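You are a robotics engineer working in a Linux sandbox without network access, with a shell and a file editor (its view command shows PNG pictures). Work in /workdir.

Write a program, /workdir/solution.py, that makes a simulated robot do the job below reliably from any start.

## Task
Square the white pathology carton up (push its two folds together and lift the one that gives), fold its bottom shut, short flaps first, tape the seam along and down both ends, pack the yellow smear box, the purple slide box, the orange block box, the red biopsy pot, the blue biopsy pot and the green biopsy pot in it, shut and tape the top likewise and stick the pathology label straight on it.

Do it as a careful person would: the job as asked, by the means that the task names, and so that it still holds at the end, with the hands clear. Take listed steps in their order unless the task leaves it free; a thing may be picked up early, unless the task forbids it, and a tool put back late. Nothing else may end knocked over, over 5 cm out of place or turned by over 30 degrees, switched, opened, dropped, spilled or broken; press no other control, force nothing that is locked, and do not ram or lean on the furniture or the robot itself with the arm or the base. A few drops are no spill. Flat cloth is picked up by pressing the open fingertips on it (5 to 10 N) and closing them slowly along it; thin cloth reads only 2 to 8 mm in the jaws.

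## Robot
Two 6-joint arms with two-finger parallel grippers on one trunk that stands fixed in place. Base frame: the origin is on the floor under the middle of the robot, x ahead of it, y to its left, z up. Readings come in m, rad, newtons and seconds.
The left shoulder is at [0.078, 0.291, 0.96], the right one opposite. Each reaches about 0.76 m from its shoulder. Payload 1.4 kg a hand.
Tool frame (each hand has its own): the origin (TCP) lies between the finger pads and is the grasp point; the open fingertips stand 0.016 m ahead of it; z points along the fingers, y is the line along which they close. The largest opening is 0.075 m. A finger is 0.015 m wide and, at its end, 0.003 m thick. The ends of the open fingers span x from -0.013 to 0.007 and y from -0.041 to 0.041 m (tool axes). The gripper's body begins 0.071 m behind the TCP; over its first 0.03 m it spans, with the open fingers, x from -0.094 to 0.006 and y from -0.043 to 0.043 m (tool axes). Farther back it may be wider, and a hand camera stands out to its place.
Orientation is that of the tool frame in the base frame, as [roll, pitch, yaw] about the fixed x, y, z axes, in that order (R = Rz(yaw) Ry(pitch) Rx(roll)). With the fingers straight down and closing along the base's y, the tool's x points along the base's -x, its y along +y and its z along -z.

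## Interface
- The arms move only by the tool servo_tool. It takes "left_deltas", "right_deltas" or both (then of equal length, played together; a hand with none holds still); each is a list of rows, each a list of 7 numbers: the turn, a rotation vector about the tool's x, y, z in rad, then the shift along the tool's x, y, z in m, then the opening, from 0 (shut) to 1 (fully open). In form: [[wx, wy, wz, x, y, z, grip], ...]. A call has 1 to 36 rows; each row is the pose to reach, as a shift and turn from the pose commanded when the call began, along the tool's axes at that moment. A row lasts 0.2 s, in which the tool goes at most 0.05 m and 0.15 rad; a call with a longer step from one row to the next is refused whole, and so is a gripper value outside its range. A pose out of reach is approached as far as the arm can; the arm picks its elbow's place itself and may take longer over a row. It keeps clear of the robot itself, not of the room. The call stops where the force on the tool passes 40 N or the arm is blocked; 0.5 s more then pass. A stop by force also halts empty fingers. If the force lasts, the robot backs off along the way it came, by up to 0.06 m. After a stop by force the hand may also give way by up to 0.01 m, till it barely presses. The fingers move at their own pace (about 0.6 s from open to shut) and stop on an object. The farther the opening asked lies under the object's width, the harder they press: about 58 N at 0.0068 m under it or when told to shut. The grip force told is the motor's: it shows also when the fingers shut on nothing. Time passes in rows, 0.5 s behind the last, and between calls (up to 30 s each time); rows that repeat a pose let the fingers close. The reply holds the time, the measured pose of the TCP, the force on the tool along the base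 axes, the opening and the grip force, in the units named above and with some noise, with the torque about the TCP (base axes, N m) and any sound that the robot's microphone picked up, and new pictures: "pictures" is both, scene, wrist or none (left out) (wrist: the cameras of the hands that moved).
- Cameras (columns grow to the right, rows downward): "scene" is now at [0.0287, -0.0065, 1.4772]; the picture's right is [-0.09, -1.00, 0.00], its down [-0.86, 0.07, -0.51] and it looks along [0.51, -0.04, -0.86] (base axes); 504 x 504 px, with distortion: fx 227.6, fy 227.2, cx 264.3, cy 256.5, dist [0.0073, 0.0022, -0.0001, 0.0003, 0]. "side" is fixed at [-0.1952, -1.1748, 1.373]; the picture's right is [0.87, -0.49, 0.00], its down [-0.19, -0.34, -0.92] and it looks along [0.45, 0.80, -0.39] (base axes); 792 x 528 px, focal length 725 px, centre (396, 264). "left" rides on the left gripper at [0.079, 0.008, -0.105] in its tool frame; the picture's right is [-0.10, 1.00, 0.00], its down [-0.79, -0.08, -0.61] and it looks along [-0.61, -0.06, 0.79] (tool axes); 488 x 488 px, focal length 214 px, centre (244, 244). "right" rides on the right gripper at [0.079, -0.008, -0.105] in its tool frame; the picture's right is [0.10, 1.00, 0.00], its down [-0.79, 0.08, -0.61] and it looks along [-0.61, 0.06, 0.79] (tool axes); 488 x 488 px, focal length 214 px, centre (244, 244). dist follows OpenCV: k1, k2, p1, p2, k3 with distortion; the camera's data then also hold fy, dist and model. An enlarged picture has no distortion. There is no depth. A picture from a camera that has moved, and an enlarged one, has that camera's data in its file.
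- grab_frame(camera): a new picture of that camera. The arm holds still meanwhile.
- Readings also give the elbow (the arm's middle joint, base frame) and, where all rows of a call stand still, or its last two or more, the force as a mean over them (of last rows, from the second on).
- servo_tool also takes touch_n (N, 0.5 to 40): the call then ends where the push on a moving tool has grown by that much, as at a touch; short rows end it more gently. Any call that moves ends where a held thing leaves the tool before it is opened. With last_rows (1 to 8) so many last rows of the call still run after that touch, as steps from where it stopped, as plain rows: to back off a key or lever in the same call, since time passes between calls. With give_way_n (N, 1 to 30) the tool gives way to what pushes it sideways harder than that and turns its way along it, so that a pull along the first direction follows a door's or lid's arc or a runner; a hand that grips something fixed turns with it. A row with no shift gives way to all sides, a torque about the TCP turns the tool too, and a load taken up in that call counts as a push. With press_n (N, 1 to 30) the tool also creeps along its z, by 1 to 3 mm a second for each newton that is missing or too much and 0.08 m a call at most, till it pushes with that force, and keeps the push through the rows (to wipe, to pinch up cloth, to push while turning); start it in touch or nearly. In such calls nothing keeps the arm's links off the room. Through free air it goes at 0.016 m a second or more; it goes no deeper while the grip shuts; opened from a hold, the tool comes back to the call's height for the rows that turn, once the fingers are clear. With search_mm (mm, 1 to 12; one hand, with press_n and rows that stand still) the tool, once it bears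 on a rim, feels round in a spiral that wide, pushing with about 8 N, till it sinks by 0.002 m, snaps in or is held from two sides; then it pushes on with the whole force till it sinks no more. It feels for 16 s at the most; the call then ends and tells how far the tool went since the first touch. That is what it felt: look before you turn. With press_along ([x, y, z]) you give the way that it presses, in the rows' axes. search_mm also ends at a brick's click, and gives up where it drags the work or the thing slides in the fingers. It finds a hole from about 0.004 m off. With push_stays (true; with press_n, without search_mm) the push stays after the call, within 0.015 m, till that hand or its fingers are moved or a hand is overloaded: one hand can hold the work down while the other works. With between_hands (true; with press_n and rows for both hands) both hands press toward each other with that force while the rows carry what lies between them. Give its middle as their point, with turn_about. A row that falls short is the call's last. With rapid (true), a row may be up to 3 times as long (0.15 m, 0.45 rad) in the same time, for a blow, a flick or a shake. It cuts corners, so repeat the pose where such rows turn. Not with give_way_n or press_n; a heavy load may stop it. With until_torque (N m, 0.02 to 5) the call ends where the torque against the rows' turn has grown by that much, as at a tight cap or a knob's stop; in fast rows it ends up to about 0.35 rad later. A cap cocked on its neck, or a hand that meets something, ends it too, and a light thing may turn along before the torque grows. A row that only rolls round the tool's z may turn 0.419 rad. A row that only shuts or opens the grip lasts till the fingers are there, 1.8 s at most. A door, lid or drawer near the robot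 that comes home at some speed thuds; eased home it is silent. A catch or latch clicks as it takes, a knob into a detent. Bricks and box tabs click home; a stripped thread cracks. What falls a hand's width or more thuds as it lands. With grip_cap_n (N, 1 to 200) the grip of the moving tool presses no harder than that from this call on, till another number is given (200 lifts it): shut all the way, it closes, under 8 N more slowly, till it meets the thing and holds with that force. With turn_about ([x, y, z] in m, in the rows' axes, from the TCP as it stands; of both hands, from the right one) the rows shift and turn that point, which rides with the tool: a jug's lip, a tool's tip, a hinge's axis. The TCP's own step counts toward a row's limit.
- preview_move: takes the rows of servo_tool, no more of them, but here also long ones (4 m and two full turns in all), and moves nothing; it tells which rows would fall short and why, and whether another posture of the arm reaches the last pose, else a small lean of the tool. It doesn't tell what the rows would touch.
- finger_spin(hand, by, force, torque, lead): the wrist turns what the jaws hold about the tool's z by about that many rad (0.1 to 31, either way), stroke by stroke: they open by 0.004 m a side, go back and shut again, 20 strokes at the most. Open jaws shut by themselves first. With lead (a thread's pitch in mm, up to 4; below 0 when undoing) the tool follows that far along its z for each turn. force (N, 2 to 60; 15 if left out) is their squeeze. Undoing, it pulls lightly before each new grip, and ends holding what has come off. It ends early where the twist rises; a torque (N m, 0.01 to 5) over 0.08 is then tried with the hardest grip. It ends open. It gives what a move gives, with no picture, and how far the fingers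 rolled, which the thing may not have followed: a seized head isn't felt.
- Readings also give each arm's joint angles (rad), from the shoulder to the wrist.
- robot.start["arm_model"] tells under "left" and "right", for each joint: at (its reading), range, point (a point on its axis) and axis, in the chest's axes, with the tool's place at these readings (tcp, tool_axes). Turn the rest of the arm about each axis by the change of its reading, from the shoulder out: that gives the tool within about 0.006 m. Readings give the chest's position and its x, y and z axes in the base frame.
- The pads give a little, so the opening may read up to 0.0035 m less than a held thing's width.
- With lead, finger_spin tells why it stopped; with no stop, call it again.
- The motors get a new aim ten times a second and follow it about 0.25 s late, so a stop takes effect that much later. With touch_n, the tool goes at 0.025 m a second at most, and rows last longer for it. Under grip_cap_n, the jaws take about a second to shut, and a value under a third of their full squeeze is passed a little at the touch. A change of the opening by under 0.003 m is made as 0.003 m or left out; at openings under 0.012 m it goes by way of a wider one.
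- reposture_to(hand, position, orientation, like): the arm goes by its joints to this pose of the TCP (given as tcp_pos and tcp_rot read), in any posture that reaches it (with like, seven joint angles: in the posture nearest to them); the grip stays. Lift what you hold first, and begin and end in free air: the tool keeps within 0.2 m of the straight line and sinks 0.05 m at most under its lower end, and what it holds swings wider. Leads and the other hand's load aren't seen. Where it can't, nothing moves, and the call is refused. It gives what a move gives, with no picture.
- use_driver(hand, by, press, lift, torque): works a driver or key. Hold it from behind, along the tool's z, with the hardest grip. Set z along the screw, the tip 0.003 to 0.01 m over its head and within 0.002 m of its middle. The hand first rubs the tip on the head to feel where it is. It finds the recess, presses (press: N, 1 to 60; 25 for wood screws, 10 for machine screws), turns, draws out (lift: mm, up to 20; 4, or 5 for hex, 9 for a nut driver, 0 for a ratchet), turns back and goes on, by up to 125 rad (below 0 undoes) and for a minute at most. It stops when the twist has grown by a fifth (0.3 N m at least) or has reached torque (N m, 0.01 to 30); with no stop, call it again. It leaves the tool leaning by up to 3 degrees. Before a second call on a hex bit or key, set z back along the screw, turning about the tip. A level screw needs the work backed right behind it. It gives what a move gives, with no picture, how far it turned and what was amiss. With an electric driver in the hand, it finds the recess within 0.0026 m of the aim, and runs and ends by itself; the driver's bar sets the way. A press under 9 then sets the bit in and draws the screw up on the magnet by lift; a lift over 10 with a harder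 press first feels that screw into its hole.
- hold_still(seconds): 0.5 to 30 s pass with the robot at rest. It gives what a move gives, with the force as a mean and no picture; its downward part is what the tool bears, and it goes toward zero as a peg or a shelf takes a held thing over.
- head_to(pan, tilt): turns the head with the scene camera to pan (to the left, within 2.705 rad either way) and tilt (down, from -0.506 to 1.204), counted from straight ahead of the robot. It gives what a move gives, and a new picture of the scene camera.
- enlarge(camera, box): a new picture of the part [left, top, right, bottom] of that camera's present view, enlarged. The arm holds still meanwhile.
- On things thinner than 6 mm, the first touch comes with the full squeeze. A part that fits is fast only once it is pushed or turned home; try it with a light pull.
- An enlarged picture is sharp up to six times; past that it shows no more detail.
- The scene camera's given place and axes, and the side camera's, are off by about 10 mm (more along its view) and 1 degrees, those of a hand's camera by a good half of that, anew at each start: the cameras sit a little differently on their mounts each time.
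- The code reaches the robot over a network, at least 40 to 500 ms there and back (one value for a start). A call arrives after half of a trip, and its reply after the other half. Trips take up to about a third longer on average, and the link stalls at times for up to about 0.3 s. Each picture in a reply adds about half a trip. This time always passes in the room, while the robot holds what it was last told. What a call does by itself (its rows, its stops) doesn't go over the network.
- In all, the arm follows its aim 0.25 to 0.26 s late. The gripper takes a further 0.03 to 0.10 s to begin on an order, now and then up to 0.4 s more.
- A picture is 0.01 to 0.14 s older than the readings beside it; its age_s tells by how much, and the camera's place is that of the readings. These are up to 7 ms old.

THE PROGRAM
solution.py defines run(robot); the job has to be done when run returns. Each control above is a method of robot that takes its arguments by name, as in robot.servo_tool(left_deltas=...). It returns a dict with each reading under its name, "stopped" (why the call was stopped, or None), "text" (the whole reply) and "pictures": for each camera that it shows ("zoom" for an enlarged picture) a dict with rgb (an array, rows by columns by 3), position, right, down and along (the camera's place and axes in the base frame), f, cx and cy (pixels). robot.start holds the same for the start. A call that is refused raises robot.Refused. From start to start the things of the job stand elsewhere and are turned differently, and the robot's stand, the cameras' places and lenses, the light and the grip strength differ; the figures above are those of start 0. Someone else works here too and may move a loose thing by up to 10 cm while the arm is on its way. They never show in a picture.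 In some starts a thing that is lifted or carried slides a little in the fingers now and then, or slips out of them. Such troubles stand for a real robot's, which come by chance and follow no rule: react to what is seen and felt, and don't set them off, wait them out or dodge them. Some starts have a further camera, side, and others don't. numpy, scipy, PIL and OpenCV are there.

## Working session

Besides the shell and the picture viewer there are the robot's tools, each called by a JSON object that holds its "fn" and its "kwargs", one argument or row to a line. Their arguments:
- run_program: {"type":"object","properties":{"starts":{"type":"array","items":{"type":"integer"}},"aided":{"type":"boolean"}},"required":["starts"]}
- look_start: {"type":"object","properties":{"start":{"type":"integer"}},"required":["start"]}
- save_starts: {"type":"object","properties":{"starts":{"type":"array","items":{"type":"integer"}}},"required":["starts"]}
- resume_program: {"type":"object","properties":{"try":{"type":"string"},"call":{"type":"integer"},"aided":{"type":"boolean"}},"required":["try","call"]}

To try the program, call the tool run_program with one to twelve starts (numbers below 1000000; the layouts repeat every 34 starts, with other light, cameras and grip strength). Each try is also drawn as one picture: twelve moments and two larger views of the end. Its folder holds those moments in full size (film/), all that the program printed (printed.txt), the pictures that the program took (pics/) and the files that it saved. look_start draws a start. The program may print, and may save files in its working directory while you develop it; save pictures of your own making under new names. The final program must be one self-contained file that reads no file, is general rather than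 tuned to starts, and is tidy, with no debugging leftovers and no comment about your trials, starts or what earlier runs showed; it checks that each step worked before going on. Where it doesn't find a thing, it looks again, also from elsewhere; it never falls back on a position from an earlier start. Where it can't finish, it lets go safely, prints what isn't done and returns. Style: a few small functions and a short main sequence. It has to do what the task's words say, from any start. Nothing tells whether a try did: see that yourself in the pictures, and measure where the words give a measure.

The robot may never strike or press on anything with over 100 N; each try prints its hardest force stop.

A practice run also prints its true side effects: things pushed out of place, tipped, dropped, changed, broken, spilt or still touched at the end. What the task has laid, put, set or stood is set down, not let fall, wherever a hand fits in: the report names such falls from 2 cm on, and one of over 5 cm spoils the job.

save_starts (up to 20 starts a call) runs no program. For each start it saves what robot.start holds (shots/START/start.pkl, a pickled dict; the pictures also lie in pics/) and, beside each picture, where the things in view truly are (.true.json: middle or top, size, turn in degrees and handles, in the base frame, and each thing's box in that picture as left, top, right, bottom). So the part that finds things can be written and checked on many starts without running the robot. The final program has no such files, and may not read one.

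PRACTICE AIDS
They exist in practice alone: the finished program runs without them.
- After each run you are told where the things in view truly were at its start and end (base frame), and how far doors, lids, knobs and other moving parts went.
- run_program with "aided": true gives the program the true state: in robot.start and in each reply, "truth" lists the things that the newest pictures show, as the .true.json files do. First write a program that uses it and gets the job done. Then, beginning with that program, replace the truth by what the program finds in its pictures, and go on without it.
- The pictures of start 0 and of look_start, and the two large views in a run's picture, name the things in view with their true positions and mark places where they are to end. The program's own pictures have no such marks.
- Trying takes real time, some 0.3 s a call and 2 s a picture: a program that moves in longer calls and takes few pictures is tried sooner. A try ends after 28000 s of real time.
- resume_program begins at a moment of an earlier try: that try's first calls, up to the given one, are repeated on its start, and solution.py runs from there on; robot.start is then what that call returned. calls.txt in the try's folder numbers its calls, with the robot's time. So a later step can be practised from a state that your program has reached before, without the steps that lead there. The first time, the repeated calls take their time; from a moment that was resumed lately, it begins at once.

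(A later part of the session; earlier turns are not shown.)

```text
truly, at the start (base frame, m): white pathology carton middle [0.512, 0.036, 0.742], turned -94.0 degrees; yellow smear box middle [0.434, 0.415, 0.755], turned -122.0 degrees; white pathology carton inside top [0.467, 0.039, 0.818], turned -94.0 degrees; purple slide box middle [0.575, 0.32, 0.759], turned -121.0 degrees; orange block box middle [0.504, 0.367, 0.761], turned -128.0 degrees; red biopsy pot middle [0.522, 0.241, 0.765], turned -124.0 degrees; blue biopsy pot middle [0.451, 0.289, 0.765], turned -124.0 degrees; green biopsy pot middle [0.381, 0.336, 0.765], turned -124.0 degrees; pathology label middle [0.43, -0.52, 0.815], turned -121.0 degrees; white pathology carton back bottom flap middle [0.413, -0.108, 0.751], turned to 0.0 degrees (shut 90.0, open 0.0); white pathology carton front bottom flap middle [0.423, 0.042, 0.742], turned to 0.0 degrees (shut 90.0, open 0.0); white pathology carton left bottom flap middle [0.429, 0.077, 0.748], turned to 0.0 degrees (shut 90.0, open 0.0); white pathology carton right bottom flap middle [0.415, -0.143, 0.744], turned to -0.0 degrees (shut 90.0, open 0.0); white pathology carton back wall middle [0.502, -0.113, 0.751], turned to 178.0 degrees (shut 90.0, open 0.0); white pathology carton left wall middle [0.514, 0.071, 0.748], turned to 2.0 degrees (shut 90.0, open 0.0); white pathology carton back top flap middle [0.591, -0.119, 0.751], turned to 0.0 degrees (shut 90.0, open 0.0)
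truly, at the end (base frame, m): white pathology carton middle [0.437, 0.015, 0.792], turned 91.0 degrees; yellow smear box middle [0.475, 0.02, 0.756], turned -89.0 degrees; white pathology carton inside top [0.514, 0.016, 0.748], turned 91.0 degrees; purple slide box middle [0.544, 0.015, 0.762], turned -94.0 degrees; orange block box middle [0.483, 0.092, 0.764], turned -90.0 degrees; red biopsy pot middle [0.548, 0.083, 0.768], turned 35.0 degrees; blue biopsy pot middle [0.544, -0.046, 0.768], turned -136.0 degrees; green biopsy pot middle [0.481, -0.053, 0.768], turned -149.0 degrees; pathology label middle [0.482, 0.013, 0.845], turned 1.0 degrees; label feeder middle [0.452, -0.533, 0.777], turned -121.0 degrees; specimen tray middle [0.483, 0.338, 0.746], turned -123.0 degrees; red tape gun middle [0.463, -0.331, 0.769], turned 4.0 degrees
truly, parts that move: white pathology carton back bottom flap turns from 90 (shut) to 0 (open) degrees: 0 at the start, -18.6 to 90.3 on the way, 90 at the end; white pathology carton front bottom flap turns from 90 (shut) to 0 (open) degrees: 0 at the start, 0 to 90.3 on the way, 90 at the end; white pathology carton left bottom flap turns from 90 (shut) to 0 (open) degrees: 0 at the start, 0 to 147.9 on the way, 89.7 at the end; white pathology carton right bottom flap turns from 90 (shut) to 0 (open) degrees: -0 at the start, -0.2 to 145 on the way, 89.7 at the end; white pathology carton back wall turns from 90 (shut) to 0 (open) degrees: 178 at the start, 45 to 178 on the way, 91.1 at the end; white pathology carton left wall turns from 90 (shut) to 0 (open) degrees: 2 at the start, 2 to 135 on the way, 88.9 at the end; white pathology carton back top flap turns from 90 (shut) to 0 (open) degrees: 0 at the start, -1 to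 90.3 on the way, 90.2 at the end; white pathology carton left top flap turns from 90 (shut) to 0 (open) degrees: 0 at the start, -1.5 to 130 on the way, 89.9 at the end
Done.

start 1004: the program ran to its end; ended at 1912 s after 1207 calls; force stops 0; side effects: none; picture: runs/115_start1004/film.png
truly, at the start (base frame, m): white pathology carton middle [0.504, 0.053, 0.742], turned -78.0 degrees; yellow smear box middle [0.485, 0.271, 0.755], turned 19.0 degrees; white pathology carton inside top [0.461, 0.044, 0.818], turned -78.0 degrees; purple slide box middle [0.436, 0.433, 0.759], turned 20.0 degrees; orange block box middle [0.46, 0.352, 0.761], turned 13.0 degrees; red biopsy pot middle [0.527, 0.461, 0.765], turned 17.0 degrees; blue biopsy pot middle [0.551, 0.38, 0.765], turned 17.0 degrees; green biopsy pot middle [0.576, 0.298, 0.765], turned 17.0 degrees; pathology label middle [0.476, -0.475, 0.815], turned -100.0 degrees; white pathology carton front bottom flap middle [0.417, 0.035, 0.742], turned to 0.0 degrees (shut 90.0, open 0.0); white pathology carton left bottom flap middle [0.414, 0.071, 0.748], turned to 0.0 degrees (shut 90.0, open 0.0); white pathology carton back bottom flap middle [0.447, -0.111, 0.751], turned to 0.0 degrees (shut 90.0, open 0.0); white pathology carton right bottom flap middle [0.458, -0.145, 0.744], turned to -0.0 degrees (shut 90.0, open 0.0); white pathology carton left wall middle [0.497, 0.088, 0.748], turned to 2.0 degrees (shut 90.0, open 0.0); white pathology carton back wall middle [0.534, -0.094, 0.751], turned to 178.0 degrees (shut 90.0, open 0.0); white pathology carton left top flap middle [0.58, 0.105, 0.748], turned to 0.0 degrees (shut 90.0, open 0.0)
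truly, at the end (base frame, m): white pathology carton middle [0.44, 0.027, 0.792], turned 95.0 degrees; yellow smear box middle [0.481, 0.027, 0.756], turned 97.0 degrees; white pathology carton inside top [0.516, 0.034, 0.748], turned 95.0 degrees; purple slide box middle [0.549, 0.034, 0.762], turned 97.0 degrees; orange block box middle [0.476, 0.104, 0.764], turned 96.0 degrees; red biopsy pot middle [0.54, 0.128, 0.768], turned 175.0 degrees; blue biopsy pot middle [0.551, -0.029, 0.768], turned 6.0 degrees; green biopsy pot middle [0.491, -0.034, 0.768], turned -7.0 degrees; pathology label middle [0.486, 0.035, 0.845], turned 6.0 degrees; label feeder middle [0.501, -0.479, 0.777], turned -100.0 degrees; specimen tray middle [0.499, 0.364, 0.746], turned 17.0 degrees
truly, parts that move: white pathology carton front bottom flap turns from 90 (shut) to 0 (open) degrees: 0 at the start, -0.5 to 90.3 on the way, 90 at the end; white pathology carton left bottom flap turns from 90 (shut) to 0 (open) degrees: 0 at the start, 0 to 148.8 on the way, 89.7 at the end; white pathology carton back bottom flap turns from 90 (shut) to 0 (open) degrees: 0 at the start, -22 to 90.3 on the way, 90 at the end; white pathology carton right bottom flap turns from 90 (shut) to 0 (open) degrees: -0 at the start, -0 to 142.2 on the way, 89.7 at the end; white pathology carton left wall turns from 90 (shut) to 0 (open) degrees: 2 at the start, 2 to 135 on the way, 89.1 at the end; white pathology carton back wall turns from 90 (shut) to 0 (open) degrees: 178 at the start, 45 to 178 on the way, 91 at the end; white pathology carton left top flap turns from 90 (shut) to 0 (open) degrees: 0 at the start, -3.7 to 130 on the way, 89.9 at the end; white pathology carton front top flap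 turns from 90 (shut) to 0 (open) degrees: 0 at the start, -10 to 90.3 on the way, 90.2 at the end
Done.

start 1005: the program ran to its end; ended at 2446 s after 1528 calls; force stops 0; side effects: none; picture: runs/115_start1005/film.png
truly, at the start (base frame, m): white pathology carton middle [0.349, 0.121, 0.742], turned -107.0 degrees; yellow smear box middle [0.321, 0.368, 0.755], turned -2.0 degrees; white pathology carton inside top [0.306, 0.135, 0.818], turned -107.0 degrees; purple slide box middle [0.334, 0.538, 0.759], turned -1.0 degrees; orange block box middle [0.328, 0.453, 0.761], turned -8.0 degrees; red biopsy pot middle [0.429, 0.53, 0.765], turned -4.0 degrees; blue biopsy pot middle [0.422, 0.446, 0.765], turned -4.0 degrees; green biopsy pot middle [0.416, 0.361, 0.765], turned -4.0 degrees; pathology label middle [0.309, -0.401, 0.815], turned -117.0 degrees; white pathology carton back wall middle [0.304, -0.022, 0.751], turned to 178.0 degrees (shut 90.0, open 0.0); white pathology carton back bottom flap middle [0.219, 0.005, 0.751], turned to 0.0 degrees (shut 90.0, open 0.0); white pathology carton back top flap middle [0.389, -0.048, 0.751], turned to 0.0 degrees (shut 90.0, open 0.0); white pathology carton front bottom flap middle [0.264, 0.148, 0.742], turned to 0.0 degrees (shut 90.0, open 0.0); specimen tray middle [0.368, 0.45, 0.746], turned -4.0 degrees; white pathology carton left wall middle [0.359, 0.155, 0.748], turned to 2.0 degrees (shut 90.0, open 0.0); white pathology carton left bottom flap middle [0.278, 0.18, 0.748], turned to 0.0 degrees (shut 90.0, open 0.0)
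truly, at the end (base frame, m): white pathology carton middle [0.423, -0.024, 0.792], turned 100.0 degrees; yellow smear box middle [0.46, -0.013, 0.756], turned 101.0 degrees; white pathology carton inside top [0.498, -0.01, 0.748], turned 100.0 degrees; purple slide box middle [0.52, 0.001, 0.761], turned 102.0 degrees; orange block box middle [0.456, 0.059, 0.775], turned 101.0 degrees; red biopsy pot middle [0.529, 0.069, 0.768], turned -16.0 degrees; blue biopsy pot middle [0.542, -0.06, 0.768], turned -13.0 degrees; green biopsy pot middle [0.482, -0.08, 0.768], turned -24.0 degrees; pathology label middle [0.309, -0.401, 0.815], turned -117.0 degrees; label feeder middle [0.332, -0.413, 0.777], turned -117.0 degrees; specimen tray middle [0.368, 0.45, 0.746], turned -4.0 degrees; pink patient top middle [0.607, -0.453, 0.784], its own corners (two of the hem, then the upper outer ends) [[0.616, -0.547, 0.744], [0.588, -0.443, 0.742], [0.736, -0.534, 0.752], [0.548, -0.522, 0.741]], the middle of its top edge [0.64, -0.343, 0.744], 12% lying open
truly, parts that move: white pathology carton back wall turns from 90 (shut) to 0 (open) degrees: 178 at the start, 45 to 178 on the way, 91.2 at the end; white pathology carton back bottom flap turns from 90 (shut) to 0 (open) degrees: 0 at the start, -16.2 to 90.3 on the way, 89.9 at the end; white pathology carton back top flap turns from 90 (shut) to 0 (open) degrees: 0 at the start, 0 to 90.3 on the way, 90.3 at the end; white pathology carton front bottom flap turns from 90 (shut) to 0 (open) degrees: 0 at the start, -0.9 to 90.3 on the way, 90 at the end; white pathology carton left wall turns from 90 (shut) to 0 (open) degrees: 2 at the start, 2 to 135 on the way, 88.8 at the end; white pathology carton left bottom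 flap turns from 90 (shut) to 0 (open) degrees: 0 at the start, 0 to 146.4 on the way, 89.7 at the end; white pathology carton front top flap turns from 90 (shut) to 0 (open) degrees: 0 at the start, -7.1 to 90.3 on the way, 90.2 at the end; white pathology carton left top flap turns from 90 (shut) to 0 (open) degrees: 0 at the start, -3.6 to 130 on the way, 90 at the end
Stopped: the stuck label is not seen. Not done: labelling

start 1006: the program ran to its end; ended at 1469 s after 846 calls; force stops 0; side effects: none; picture: runs/115_start1006/film.png
truly, at the start (base frame, m): white pathology carton middle [0.36, 0.17, 0.742], turned -90.0 degrees; yellow smear box middle [0.254, 0.549, 0.755], turned -93.0 degrees; white pathology carton inside top [0.315, 0.17, 0.818], turned -90.0 degrees; purple slide box middle [0.423, 0.533, 0.759], turned -92.0 degrees; orange block box middle [0.339, 0.541, 0.761], turned -99.0 degrees; red biopsy pot middle [0.414, 0.438, 0.765], turned -95.0 degrees; blue biopsy pot middle [0.33, 0.446, 0.765], turned -95.0 degrees; green biopsy pot middle [0.245, 0.454, 0.765], turned -95.0 degrees; pathology label middle [0.364, -0.34, 0.815], turned -90.0 degrees; white pathology carton back bottom flap middle [0.271, 0.02, 0.751], turned to 0.0 degrees (shut 90.0, open 0.0); white pathology carton back wall middle [0.36, 0.02, 0.751], turned to 178.0 degrees (shut 90.0, open 0.0); specimen tray middle [0.335, 0.501, 0.746], turned -95.0 degrees; white pathology carton front bottom flap middle [0.271, 0.17, 0.742], turned to 0.0 degrees (shut 90.0, open 0.0); white pathology carton back top flap middle [0.449, 0.02, 0.751], turned to 0.0 degrees (shut 90.0, open 0.0); white pathology carton left bottom flap middle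 [0.275, 0.205, 0.748], turned to 0.0 degrees (shut 90.0, open 0.0); white pathology carton left wall middle [0.36, 0.205, 0.748], turned to 2.0 degrees (shut 90.0, open 0.0)
truly, at the end (base frame, m): white pathology carton middle [0.491, 0.037, 0.792], turned -70.0 degrees; yellow smear box middle [0.24, 0.522, 0.755], turned -94.0 degrees; purple slide box middle [0.423, 0.533, 0.759], turned -92.0 degrees; orange block box middle [0.339, 0.541, 0.761], turned -99.0 degrees; red biopsy pot middle [0.414, 0.438, 0.765], turned -95.0 degrees; blue biopsy pot middle [0.33, 0.446, 0.765], turned -95.0 degrees; green biopsy pot middle [0.245, 0.454, 0.765], turned -95.0 degrees; pathology label middle [0.364, -0.34, 0.815], turned -90.0 degrees; specimen tray middle [0.335, 0.501, 0.746], turned -95.0 degrees; label feeder middle [0.39, -0.34, 0.777], turned -90.0 degrees; pink patient top middle [0.607, -0.403, 0.784], its own corners (two of the hem, then the upper outer ends) [[0.616, -0.497, 0.744], [0.588, -0.393, 0.742], [0.736, -0.484, 0.752], [0.548, -0.472, 0.741]], the middle of its top edge [0.64, -0.293, 0.744], 12% lying open
truly, parts that move: white pathology carton back bottom flap turns from 90 (shut) to 0 (open) degrees: 0 at the start, -17 to 90.3 on the way, 90.2 at the end; white pathology carton back wall turns from 90 (shut) to 0 (open) degrees: 178 at the start, 45 to 178 on the way, 91.1 at the end; white pathology carton front bottom flap turns from 90 (shut) to 0 (open) degrees: 0 at the start, -0.1 to 90.3 on the way, 90.2 at the end; white pathology carton back top flap turns from 90 (shut) to 0 (open) degrees: 0 at the start, -0.1 to 1.4 on the way, 1.1 at the end; white pathology carton left bottom flap turns from 90 (shut) to 0 (open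) degrees: 0 at the start, 0 to 149.4 on the way, 89.9 at the end; white pathology carton left wall turns from 90 (shut) to 0 (open) degrees: 2 at the start, 2 to 135 on the way, 88.8 at the end; white pathology carton left top flap turns from 90 (shut) to 0 (open) degrees: 0 at the start, 0 to 0 on the way, 0 at the end; white pathology carton front top flap turns from 90 (shut) to 0 (open) degrees: 0 at the start, -8.1 to 8.4 on the way, 0.5 at the end
Stopped: the yellow smear box is not seen. Not done: packing, shutting and taping the top, labelling

start 1007: the program ran to its end; ended at 1341 s after 852 calls; force stops 0; side effects: lab slides was dropped, not set down; purple slide box was let fall 7 cm into its place; picture: runs/115_start1007/film.png
truly, at the start (base frame, m): white pathology carton middle [0.508, -0.013, 0.742], turned -108.0 degrees; yellow smear box middle [0.614, 0.377, 0.755], turned 122.0 degrees; white pathology carton inside top [0.465, 0.001, 0.818], turned -108.0 degrees; purple slide box middle [0.467, 0.292, 0.759], turned 123.0 degrees; orange block box middle [0.54, 0.334, 0.761], turned 116.0 degrees; red biopsy pot middle [0.419, 0.374, 0.765], turned 120.0 degrees; blue biopsy pot middle [0.492, 0.417, 0.765], turned 120.0 degrees; green biopsy pot middle [0.566, 0.459, 0.765], turned 120.0 degrees; pathology label middle [0.462, -0.538, 0.815], turned -91.0 degrees; white pathology carton back bottom flap middle [0.377, -0.129, 0.751], turned to 0.0 degrees (shut 90.0, open 0.0); white pathology carton front bottom flap middle [0.423, 0.014, 0.742], turned to 0.0 degrees (shut 90.0, open 0.0); white pathology carton left bottom flap middle [0.438, 0.046, 0.748], turned to 0.0 degrees (shut 90.0, open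 0.0); white pathology carton back wall middle [0.462, -0.156, 0.751], turned to 178.0 degrees (shut 90.0, open 0.0); white pathology carton left wall middle [0.518, 0.02, 0.748], turned to 2.0 degrees (shut 90.0, open 0.0); white pathology carton back top flap middle [0.546, -0.183, 0.751], turned to 0.0 degrees (shut 90.0, open 0.0); white pathology carton front top flap middle [0.592, -0.04, 0.742], turned to 0.0 degrees (shut 90.0, open 0.0)
truly, at the end (base frame, m): white pathology carton middle [0.494, 0.024, 0.792], turned -71.0 degrees; yellow smear box middle [0.455, 0.006, 0.757], turned -72.0 degrees; white pathology carton inside top [0.421, -0.001, 0.748], turned -71.0 degrees; purple slide box middle [0.508, 0.312, 0.784], turned -154.0 degrees; orange block box middle [0.542, 0.336, 0.761], turned 116.0 degrees; red biopsy pot middle [0.419, 0.374, 0.765], turned 120.0 degrees; blue biopsy pot middle [0.493, 0.417, 0.765], turned 120.0 degrees; green biopsy pot middle [0.566, 0.459, 0.765], turned 120.0 degrees; pathology label middle [0.462, -0.538, 0.815], turned -91.0 degrees; label feeder middle [0.488, -0.539, 0.777], turned -91.0 degrees; red tape gun middle [0.412, -0.266, 0.769], turned -56.0 degrees; specimen tray middle [0.52, 0.369, 0.746], turned 120.0 degrees
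truly, parts that move: white pathology carton back bottom flap turns from 90 (shut) to 0 (open) degrees: 0 at the start, -18.5 to 90.3 on the way, 90.2 at the end; white pathology carton front bottom flap turns from 90 (shut) to 0 (open) degrees: 0 at the start, -1.1 to 90.3 on the way, 90.1 at the end; white pathology carton left bottom flap turns from 90 (shut) to 0 (open) degrees: 0 at the start, 0 to 148.5 on the way, 89.9 at the end; white pathology carton back wall turns from 90 (shut) to 0 (open) degrees: 178 at the start, 45 to 178 on the way, 91.2 at the end; white pathology carton left wall turns from 90 (shut) to 0 (open) degrees: 2 at the start, 2 to 135 on the way, 88.8 at the end; white pathology carton back top flap turns from 90 (shut) to 0 (open) degrees: 0 at the start, 0 to 1.3 on the way, 1.2 at the end; white pathology carton front top flap turns from 90 (shut) to 0 (open) degrees: 0 at the start, -11.5 to 7.7 on the way, 0.5 at the end; white pathology carton left top flap turns from 90 (shut) to 0 (open) degrees: 0 at the start, 0 to 0 on the way, -0 at the end
Stopped: the fingers do not get down beside the purple slide box. Not done: packing, shutting and taping the top, labelling

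start 1008: the program ran to its end; ended at 1661 s after 1087 calls; force stops 0; side effects: none; picture: runs/115_start1008/film.png
truly, at the start (base frame, m): white pathology carton middle [0.435, 0.005, 0.742], turned -86.0 degrees; yellow smear box middle [0.358, 0.244, 0.755], turned -16.0 degrees; white pathology carton inside top [0.391, 0.002, 0.818], turned -86.0 degrees; purple slide box middle [0.41, 0.405, 0.759], turned -15.0 degrees; orange block box middle [0.384, 0.324, 0.761], turned -22.0 degrees; red biopsy pot middle [0.501, 0.376, 0.765], turned -18.0 degrees; blue biopsy pot middle [0.474, 0.295, 0.765], turned -18.0 degrees; green biopsy pot middle [0.448, 0.214, 0.765], turned -18.0 degrees; pathology label middle [0.463, -0.528, 0.815], turned -91.0 degrees; white pathology carton front bottom flap middle [0.347, -0.001, 0.742], turned to 0.0 degrees (shut 90.0, open 0.0); white pathology carton left bottom flap middle [0.348, 0.034, 0.748], turned to 0.0 degrees (shut 90.0, open 0.0); white pathology carton back bottom flap middle [0.357, -0.151, 0.751], turned to 0.0 degrees (shut 90.0, open 0.0); white pathology carton right bottom flap middle [0.363, -0.185, 0.744], turned to -0.0 degrees (shut 90.0, open 0.0); white pathology carton left wall middle [0.433, 0.04, 0.748], turned to 2.0 degrees (shut 90.0, open 0.0); white pathology carton back wall middle [0.445, -0.145, 0.751], turned to 178.0 degrees (shut 90.0, open 0.0); white pathology carton right wall middle [0.447, -0.18, 0.744], turned to 2.0 degrees (shut 90.0, open 0.0)
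truly, at the end (base frame, m): white pathology carton middle [0.433, 0.006, 0.792], turned 91.0 degrees; yellow smear box middle [0.473, 0.005, 0.758], turned 92.0 degrees; white pathology carton inside top [0.51, 0.008, 0.748], turned 91.0 degrees; purple slide box middle [0.538, 0.015, 0.76], turned 91.0 degrees; orange block box middle [0.482, 0.078, 0.764], turned 93.0 degrees; red biopsy pot middle [0.544, 0.078, 0.768], turned 133.0 degrees; blue biopsy pot middle [0.545, -0.055, 0.768], turned -14.0 degrees; green biopsy pot middle [0.477, -0.059, 0.768], turned -30.0 degrees; pathology label middle [0.482, 0.006, 0.845], turned 2.0 degrees; label feeder middle [0.489, -0.529, 0.777], turned -91.0 degrees; red tape gun middle [0.432, -0.347, 0.769], turned -15.0 degrees; specimen tray middle [0.422, 0.312, 0.746], turned -18.0 degrees
truly, parts that move: white pathology carton front bottom flap turns from 90 (shut) to 0 (open) degrees: 0 at the start, -1.2 to 90.3 on the way, 90 at the end; white pathology carton left bottom flap turns from 90 (shut) to 0 (open) degrees: 0 at the start, 0 to 145.2 on the way, 89.7 at the end; white pathology carton back bottom flap turns from 90 (shut) to 0 (open) degrees: 0 at the start, -17.9 to 90.3 on the way, 90 at the end; white pathology carton right bottom flap turns from 90 (shut) to 0 (open) degrees: -0 at the start, -0.1 to 137.7 on the way, 89.7 at the end; white pathology carton left wall turns from 90 (shut) to 0 (open) degrees: 2 at the start, 2 to 135 on the way, 89 at the end; white pathology carton back wall turns from 90 (shut) to 0 (open) degrees: 178 at the start, 45 to 178 on the way, 91 at the end; white pathology carton right wall turns from 90 (shut) to 0 (open) degrees: 2 at the start, 2 to 135 on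 the way, 89 at the end; white pathology carton left top flap turns from 90 (shut) to 0 (open) degrees: 0 at the start, -2.7 to 130 on the way, 89.9 at the end
Done.

start 1009: the program ran to its end; ended at 1268 s after 1049 calls; force stops 0; side effects: lab carton back bottom is still touched; picture: runs/115_start1009/film.png
truly, at the start (base frame, m): white pathology carton middle [0.52, -0.032, 0.742], turned -91.0 degrees; yellow smear box middle [0.471, 0.225, 0.755], turned -12.0 degrees; white pathology carton inside top [0.476, -0.031, 0.818], turned -91.0 degrees; purple slide box middle [0.511, 0.39, 0.759], turned -11.0 degrees; orange block box middle [0.491, 0.308, 0.761], turned -18.0 degrees; red biopsy pot middle [0.604, 0.368, 0.765], turned -14.0 degrees; blue biopsy pot middle [0.584, 0.285, 0.765], turned -14.0 degrees; green biopsy pot middle [0.564, 0.203, 0.765], turned -14.0 degrees; pathology label middle [0.492, -0.554, 0.815], turned -81.0 degrees; white pathology carton front bottom flap middle [0.432, -0.03, 0.742], turned to 0.0 degrees (shut 90.0, open 0.0); white pathology carton left bottom flap middle [0.436, 0.005, 0.748], turned to 0.0 degrees (shut 90.0, open 0.0); white pathology carton back bottom flap middle [0.429, -0.18, 0.751], turned to 0.0 degrees (shut 90.0, open 0.0); white pathology carton right bottom flap middle [0.432, -0.215, 0.744], turned to -0.0 degrees (shut 90.0, open 0.0); white pathology carton left wall middle [0.521, 0.003, 0.748], turned to 2.0 degrees (shut 90.0, open 0.0); white pathology carton back wall middle [0.517, -0.182, 0.751], turned to 178.0 degrees (shut 90.0, open 0.0); white pathology carton right wall middle [0.517, -0.217, 0.744], turned to 2.0 degrees (shut 90.0,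 open 0.0)
truly, at the end (base frame, m): yellow smear box middle [0.471, 0.225, 0.755], turned -12.0 degrees; white pathology carton inside top [0.271, -0.11, 0.775], turned -56.0 degrees; purple slide box middle [0.511, 0.39, 0.759], turned -11.0 degrees; orange block box middle [0.491, 0.308, 0.761], turned -18.0 degrees; red biopsy pot middle [0.604, 0.368, 0.765], turned -14.0 degrees; blue biopsy pot middle [0.584, 0.285, 0.765], turned -14.0 degrees; green biopsy pot middle [0.564, 0.203, 0.765], turned -14.0 degrees; pathology label middle [0.492, -0.554, 0.815], turned -81.0 degrees; label feeder middle [0.518, -0.55, 0.777], turned -81.0 degrees; white pathology carton right bottom flap middle [0.323, -0.251, 0.79], turned to -0.0 degrees (shut 90.0, open 0.0); white pathology carton back bottom flap middle [0.247, -0.19, 0.837], turned to -7.1 degrees (shut 90.0, open 0.0); white pathology carton right wall middle [0.385, -0.2, 0.82], turned to 63.2 degrees (shut 90.0, open 0.0)
truly, parts that move: white pathology carton front bottom flap turns from 90 (shut) to 0 (open) degrees: 0 at the start, 0 to 0 on the way, 0 at the end; white pathology carton left bottom flap turns from 90 (shut) to 0 (open) degrees: 0 at the start, 0 to 0 on the way, 0 at the end; white pathology carton back bottom flap turns from 90 (shut) to 0 (open) degrees: 0 at the start, -23.7 to 0 on the way, -7.1 at the end; white pathology carton right bottom flap turns from 90 (shut) to 0 (open) degrees: -0 at the start, -0 to -0 on the way, -0 at the end; white pathology carton left wall turns from 90 (shut) to 0 (open) degrees: 2 at the start, 2 to 135 on the way, 86.4 at the end; white pathology carton back wall turns from 90 (shut) to 0 (open) degrees: 178 at the start, 45 to 178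 on the way, 116.5 at the end; white pathology carton right wall turns from 90 (shut) to 0 (open) degrees: 2 at the start, 2 to 135 on the way, 63.2 at the end; white pathology carton left top flap turns from 90 (shut) to 0 (open) degrees: 0 at the start, 0 to 0 on the way, 0 at the end
Stopped: the carton has not turned over. Not done: squaring the carton up, shutting and taping the bottom, packing, shutting and taping the top, labelling

start 1010: the program ran to its end; ended at 904 s after 569 calls; force stops 0; side effects: lab carton is still touched; picture: runs/115_start1010/film.png
truly, at the start (base frame, m): white pathology carton middle [0.483, 0.048, 0.742], turned -67.0 degrees; yellow smear box middle [0.364, 0.457, 0.755], turned -93.0 degrees; white pathology carton inside top [0.442, 0.03, 0.818], turned -67.0 degrees; purple slide box middle [0.534, 0.443, 0.759], turned -92.0 degrees; orange block box middle [0.449, 0.45, 0.761], turned -99.0 degrees; red biopsy pot middle [0.526, 0.348, 0.765], turned -95.0 degrees; blue biopsy pot middle [0.441, 0.355, 0.765], turned -95.0 degrees; green biopsy pot middle [0.356, 0.363, 0.765], turned -95.0 degrees; pathology label middle [0.399, -0.506, 0.815], turned -104.0 degrees; white pathology carton left bottom flap middle [0.391, 0.047, 0.748], turned to 0.0 degrees (shut 90.0, open 0.0); white pathology carton front bottom flap middle [0.401, 0.013, 0.742], turned to 0.0 degrees (shut 90.0, open 0.0); white pathology carton left wall middle [0.469, 0.08, 0.748], turned to 2.0 degrees (shut 90.0, open 0.0); white pathology carton back bottom flap middle [0.459, -0.125, 0.751], turned to 0.0 degrees (shut 90.0, open 0.0); white pathology carton right bottom flap middle [0.477, -0.156, 0.744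], turned to -0.0 degrees (shut 90.0, open 0.0); specimen tray middle [0.446, 0.41, 0.746], turned -95.0 degrees; white pathology carton back wall middle [0.541, -0.09, 0.751], turned to 178.0 degrees (shut 90.0, open 0.0)
truly, at the end (base frame, m): white pathology carton middle [0.2, -0.057, 0.852], turned -70.0 degrees; yellow smear box middle [0.364, 0.457, 0.755], turned -93.0 degrees; white pathology carton inside top [0.265, -0.031, 0.907], turned -70.0 degrees; purple slide box middle [0.534, 0.443, 0.759], turned -92.0 degrees; orange block box middle [0.449, 0.45, 0.761], turned -99.0 degrees; red biopsy pot middle [0.526, 0.348, 0.765], turned -95.0 degrees; blue biopsy pot middle [0.441, 0.355, 0.765], turned -95.0 degrees; green biopsy pot middle [0.356, 0.363, 0.765], turned -95.0 degrees; pathology label middle [0.399, -0.506, 0.815], turned -104.0 degrees; label feeder middle [0.424, -0.512, 0.777], turned -104.0 degrees; specimen tray middle [0.446, 0.41, 0.746], turned -95.0 degrees; red tape gun middle [0.487, -0.355, 0.769], turned -2.0 degrees; white pathology carton right bottom flap middle [0.297, -0.139, 0.952], turned to 0.0 degrees (shut 90.0, open 0.0); white pathology carton right wall middle [0.31, -0.139, 0.868], turned to 87.8 degrees (shut 90.0, open 0.0)
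truly, parts that move: white pathology carton left bottom flap turns from 90 (shut) to 0 (open) degrees: 0 at the start, 0 to 0 on the way, -0 at the end; white pathology carton front bottom flap turns from 90 (shut) to 0 (open) degrees: 0 at the start, 0 to 0 on the way, 0 at the end; white pathology carton left wall turns from 90 (shut) to 0 (open) degrees: 2 at the start, 2 to 102 on the way, 87.9 at the end; white pathology carton back bottom flap turns from 90 (shut) to 0 (open) degrees: 0 at the start, -16.1 to 0 on the way, -4.6 at the end; white pathology carton right bottom flap turns from 90 (shut) to 0 (open) degrees: -0 at the start, -0 to -0 on the way, 0 at the end; white pathology carton back wall turns from 90 (shut) to 0 (open) degrees: 178 at the start, 45 to 178 on the way, 92.1 at the end; white pathology carton left top flap turns from 90 (shut) to 0 (open) degrees: 0 at the start, 0 to 0 on the way, 0 at the end; white pathology carton front top flap turns from 90 (shut) to 0 (open) degrees: 0 at the start, 0 to 0 on the way, 0 at the end
Stopped: the carton is not seen. Not done: shutting and taping the bottom, packing, shutting and taping the top, labelling

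start 1011: the program ran to its end; ended at 1958 s after 1164 calls; force stops 0; side effects: none; picture: runs/115_start1011/film.png
truly, at the start (base frame, m): yellow smear box middle [0.424, 0.428, 0.755], turned -86.0 degrees; white pathology carton inside top [0.536, 0.141, 0.818], turned -123.0 degrees; purple slide box middle [0.594, 0.434, 0.759], turned -85.0 degrees; orange block box middle [0.509, 0.431, 0.761], turned -92.0 degrees; red biopsy pot middle [0.598, 0.339, 0.765], turned -88.0 degrees; blue biopsy pot middle [0.513, 0.336, 0.765], turned -88.0 degrees; green biopsy pot middle [0.428, 0.333, 0.765], turned -88.0 degrees; pathology label middle [0.552, -0.393, 0.815], turned -114.0 degrees; white pathology carton right bottom flap middle [0.4, 0.009, 0.744], turned to -0.0 degrees (shut 90.0, open 0.0); white pathology carton back bottom flap middle [0.416, 0.041, 0.751], turned to 0.0 degrees (shut 90.0, open 0.0); white pathology carton right wall middle [0.471, -0.038, 0.744], turned to 2.0 degrees (shut 90.0, open 0.0); white pathology carton back wall middle [0.491, -0.008, 0.751], turned to 178.0 degrees (shut 90.0, open 0.0); white pathology carton front bottom flap middle [0.499, 0.166, 0.742], turned to 0.0 degrees (shut 90.0, open 0.0); white pathology carton right top flap middle [0.542, -0.085, 0.744], turned to -0.0 degrees (shut 90.0, open 0.0); white pathology carton back top flap middle [0.565, -0.057, 0.751], turned to 0.0 degrees (shut 90.0, open 0.0); white pathology carton left bottom flap middle [0.522, 0.193, 0.748], turned to 0.0 degrees (shut 90.0, open 0.0)
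truly, at the end (base frame, m): white pathology carton middle [0.428, 0.006, 0.792], turned 92.0 degrees; yellow smear box middle [0.467, 0.006, 0.758], turned -89.0 degrees; white pathology carton inside top [0.504, 0.009, 0.748], turned 92.0 degrees; purple slide box middle [0.535, 0.006, 0.761], turned -91.0 degrees; orange block box middle [0.476, 0.079, 0.764], turned -88.0 degrees; red biopsy pot middle [0.537, 0.075, 0.768], turned 58.0 degrees; blue biopsy pot middle [0.547, -0.056, 0.768], turned -95.0 degrees; green biopsy pot middle [0.476, -0.06, 0.768], turned -94.0 degrees; pathology label middle [0.471, 0.006, 0.845], turned 2.0 degrees; specimen tray middle [0.511, 0.391, 0.746], turned -88.0 degrees; label feeder middle [0.576, -0.404, 0.777], turned -114.0 degrees
truly, parts that move: white pathology carton right bottom flap turns from 90 (shut) to 0 (open) degrees: -0 at the start, -0 to 143.4 on the way, 89.7 at the end; white pathology carton back bottom flap turns from 90 (shut) to 0 (open) degrees: 0 at the start, -23.5 to 90.3 on the way, 90 at the end; white pathology carton right wall turns from 90 (shut) to 0 (open) degrees: 2 at the start, 2 to 135 on the way, 89.5 at the end; white pathology carton back wall turns from 90 (shut) to 0 (open) degrees: 178 at the start, 45 to 178 on the way, 90.5 at the end; white pathology carton front bottom flap turns from 90 (shut) to 0 (open) degrees: 0 at the start, -1.5 to 90.3 on the way, 90 at the end; white pathology carton right top flap turns from 90 (shut) to 0 (open) degrees: -0 at the start, -2.4 to 130 on the way, 89.9 at the end; white pathology carton back top flap turns from 90 (shut) to 0 (open) degrees: 0 at the start, -0.8 to 90.3 on the way, 90.2 at the end; white pathology carton left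 bottom flap turns from 90 (shut) to 0 (open) degrees: 0 at the start, 0 to 147.7 on the way, 89.7 at the end
Done.
```

```bash
cd /workdir && ls runs/115_start1005 && ls runs/115_start1005/pics | wc -l && ls runs/115_start1005/pics | tail -40 && tail -30 runs/115_start1005/calls.txt && cat src/f_label.py
```

```text
calls.txt
film
film.png
pics
printed.txt
solution.py
852
918_left.json
918_left.png
921_left.json
921_left.png
931_scene.json
931_scene.png
932_zoom.json
932_zoom.png
934_left.json
934_left.png
950_scene.json
950_scene.png
951_zoom.json
951_zoom.png
953_left.json
953_left.png
954_scene.json
954_scene.png
955_zoom.json
955_zoom.png
956_scene.json
956_scene.png
957_zoom.json
957_zoom.png
963_scene.json
963_scene.png
964_zoom.json
964_zoom.png
978_scene.json
978_scene.png
979_zoom.json
979_zoom.png
983_scene.json
983_scene.png
984_zoom.json
984_zoom.png
997_scene.json
997_scene.png
998_zoom.json
998_zoom.png
1499 2411.0 s servo_tool
1500 2412.2 s servo_tool
1501 2413.4 s servo_tool
1502 2414.9 s servo_tool
1503 2416.5 s servo_tool
1504 2418.1 s head_to
1505 2418.5 s enlarge
1506 2420.2 s head_to
1507 2420.6 s enlarge
1508 2422.2 s head_to
1509 2422.6 s enlarge
1510 2424.3 s head_to
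1511 2424.7 s enlarge
1512 2426.4 s head_to
1513 2426.8 s enlarge
1514 2428.9 s head_to
1515 2429.3 s enlarge
1516 2430.8 s servo_tool
1517 2431.8 s servo_tool
1518 2433.0 s servo_tool
1519 2434.2 s servo_tool
1520 2435.3 s servo_tool
1521 2436.7 s servo_tool
1522 2437.7 s servo_tool
1523 2438.8 s servo_tool
1524 2440.0 s servo_tool
1525 2441.2 s servo_tool
1526 2442.4 s servo_tool
1527 2443.9 s servo_tool
1528 2445.5 s servo_tool


# ---------------------------------------------------------------- the label

LABEL_U = -0.034


def label_grip(along, bend, slant):
    """Tool frame that pinches the end of a label, slanting in from its left, and bends that end up."""
    ahead, up = cosd(bend) * along - sind(bend) * Z, sind(bend) * along + cosd(bend) * Z
    z = cosd(slant) * ahead - sind(slant) * np.cross(Z, along)
    return frame(z, np.cross(up, z))


def take_label(bot, scene):
    """Pinch the label's free end, as flat as the arm can, and peel it off."""
    arm = bot.arm['right']

    def way_in(label):
        for most, bend, slant in itertools.product((1e-4, 0.003, 0.006), (40, 48, 56, 64, 72), (10, 0, 22)):
            R = label_grip(label.U, bend, slant)
            p = label.at(0.014 * cosd(bend) + 0.018 * sind(bend) - 0.057, 0, 0.018 * cosd(bend) - 0.014 * sind(bend))
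            way = [(p - back * R[:, 2] + up * Z, R, 0.8) for back, up in ((0.04, 0.03), (0.03, 0), (0, 0))]
            postures = (arm.posture(*pose[:2], most) for pose in way + [(p + 0.13 * Z + 0.03 * label.U, R)])
            if all(q is not None and arm.chain.slack(q) + 20 * most > 0.08 and bot.clearance('right', q, 0.8, ['feeder']) > 0.005 for q in postures):
                dev('say', 'bend', bend, slant, most)
                scene.slant = slant
                return way
        raise Trouble('the label is out of reach')

    bot.park()
    arm.tip = TIP
    label = approach(bot, scene.find_label, lambda label: {'right': way_in(label)[0]},
                     lambda: scene.close_up(scene.hand_view('right'), label_wire, scene.label))
    bot.move({'right': way_in(label)[1:]}, speed=0.05)
    bot.settle('right')
    dev('peek', 'at', arm.at, 0.16, 'side')
    bot.go('right', grip=0.35, grip_cap_n=200)
    bot.go('right', arm.goal + 0.009 * Z, rest=2)
    bot.go('right', arm.goal + 0.003 * Z, grip=0, rest=5)
    dev('peek', 'shut', arm.at, 0.16, 'side')
    bot.go('right', arm.goal + 0.118 * Z + 0.03 * label.U, speed=0.05)
    dev('peek', 'up', arm.at - 0.03 * Z, 0.2, 'side')
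    across, _, along = turn([0, np.radians(scene.slant), 0]).T
    arm.take(0, NO_PUSH, beads(*[(TIP + side * across, TIP + side * across + 0.1 * along, 0.015) for side in (-0.03, 0.03)]))


def over_label(place):
    return place.at(0, 0, 0.03), lean(-place.U, -place.V, 32), 0


def press_label(bot, place):
    """Press the shut left fingertips on a place of the label."""
    bot.arm['left'].tip = TIP
    bot.travel('left', *over_label(place))
    bot.settle('left')
    bot.move({'left': [(place.at(0, 0, 0.002),), (None, None, None, -7 * Z)]}, speed=0.04)


def leave_label(bot):
    bot.move({'left': [(None, None, None, NO_PUSH), (bot.arm['left'].goal + 0.05 * Z,)]}, speed=0.06)
    bot.park()


def stick_label(bot, scene):
    """Set the label's far end on the near flap and hold it there, lower the rest and draw the fingers out from under it."""
    arm = bot.arm['right']

    def laid(box, slope, up=0):
        return box.at(LABEL_U, 0.057 - 0.099 * cosd(slope), 0.004 + 0.099 * sind(slope) + up), label_grip(box.V, 45, scene.slant), 0

    if not len(arm.cargo):
        take_label(bot, scene)
    box = approach(bot, scene.find_box, lambda box: {'right': laid(box, 52, 0.025)})
    arm.drop()
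    shift, twist = scene.sight_label(arm.goal, box.V, 52)
    dev('say', shift, twist, str(bot.T['pathology label']))
    way = [(p - shift, turn(-twist) @ R) for p, R, _ in [laid(box, 52, 0.012)] + [laid(box, slope) for slope in (52, 40, 28, 16, 6)]]
    bot.move({'right': way[:1]}, speed=0.05)
    bot.settle('right', within=0.0015, tries=3)
    bot.move({'right': way[1:-1]}, speed=0.03)
    press_label(bot, box.moved(LABEL_U, 0.038, 0.0025, 90))
    bot.move({'right': way[-1:]}, speed=0.03)
    dev('peek', 'laid', box.top, 0.3, 'side')
    bot.go('right', grip=0.25, rest=4)
    out = arm.goal - 0.035 * unit(arm.R[:, 2] * [1, 1, 0])
    bot.move({'right': [(out,), (out + 0.04 * Z,)]}, speed=0.04)
    leave_label(bot)


def rub_label(bot, scene):
    """Press the label on in its middle, then rub it all over with the fingertips."""
    bot.use(TIP)
    label = approach(bot, scene.find_stuck_label, lambda label: {'left': over_label(label)})
    press_label(bot, label)
    strokes = [(-0.05, 0), (0.05, 0)] + [(u * way, v) for v, way in ((0.026, 1), (0.009, -1), (-0.009, 1), (-0.026, -1)) for u in (0.05, -0.05)]
    bot.move({'left': [(label.at(u, v, 0.002),) for u, v in strokes]}, speed=0.04)
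    dev('peek', 'rubbed', label.top, 0.3, 'side')
    leave_label(bot)
    if abs(wrap(scene.find_stuck_label().angle - scene.box.angle - 90)) > 5:
        raise Trouble('the label is not straight')
    dev('say', str(bot.T['pathology label']))
```

View /workdir/runs/115_start1005/film.png

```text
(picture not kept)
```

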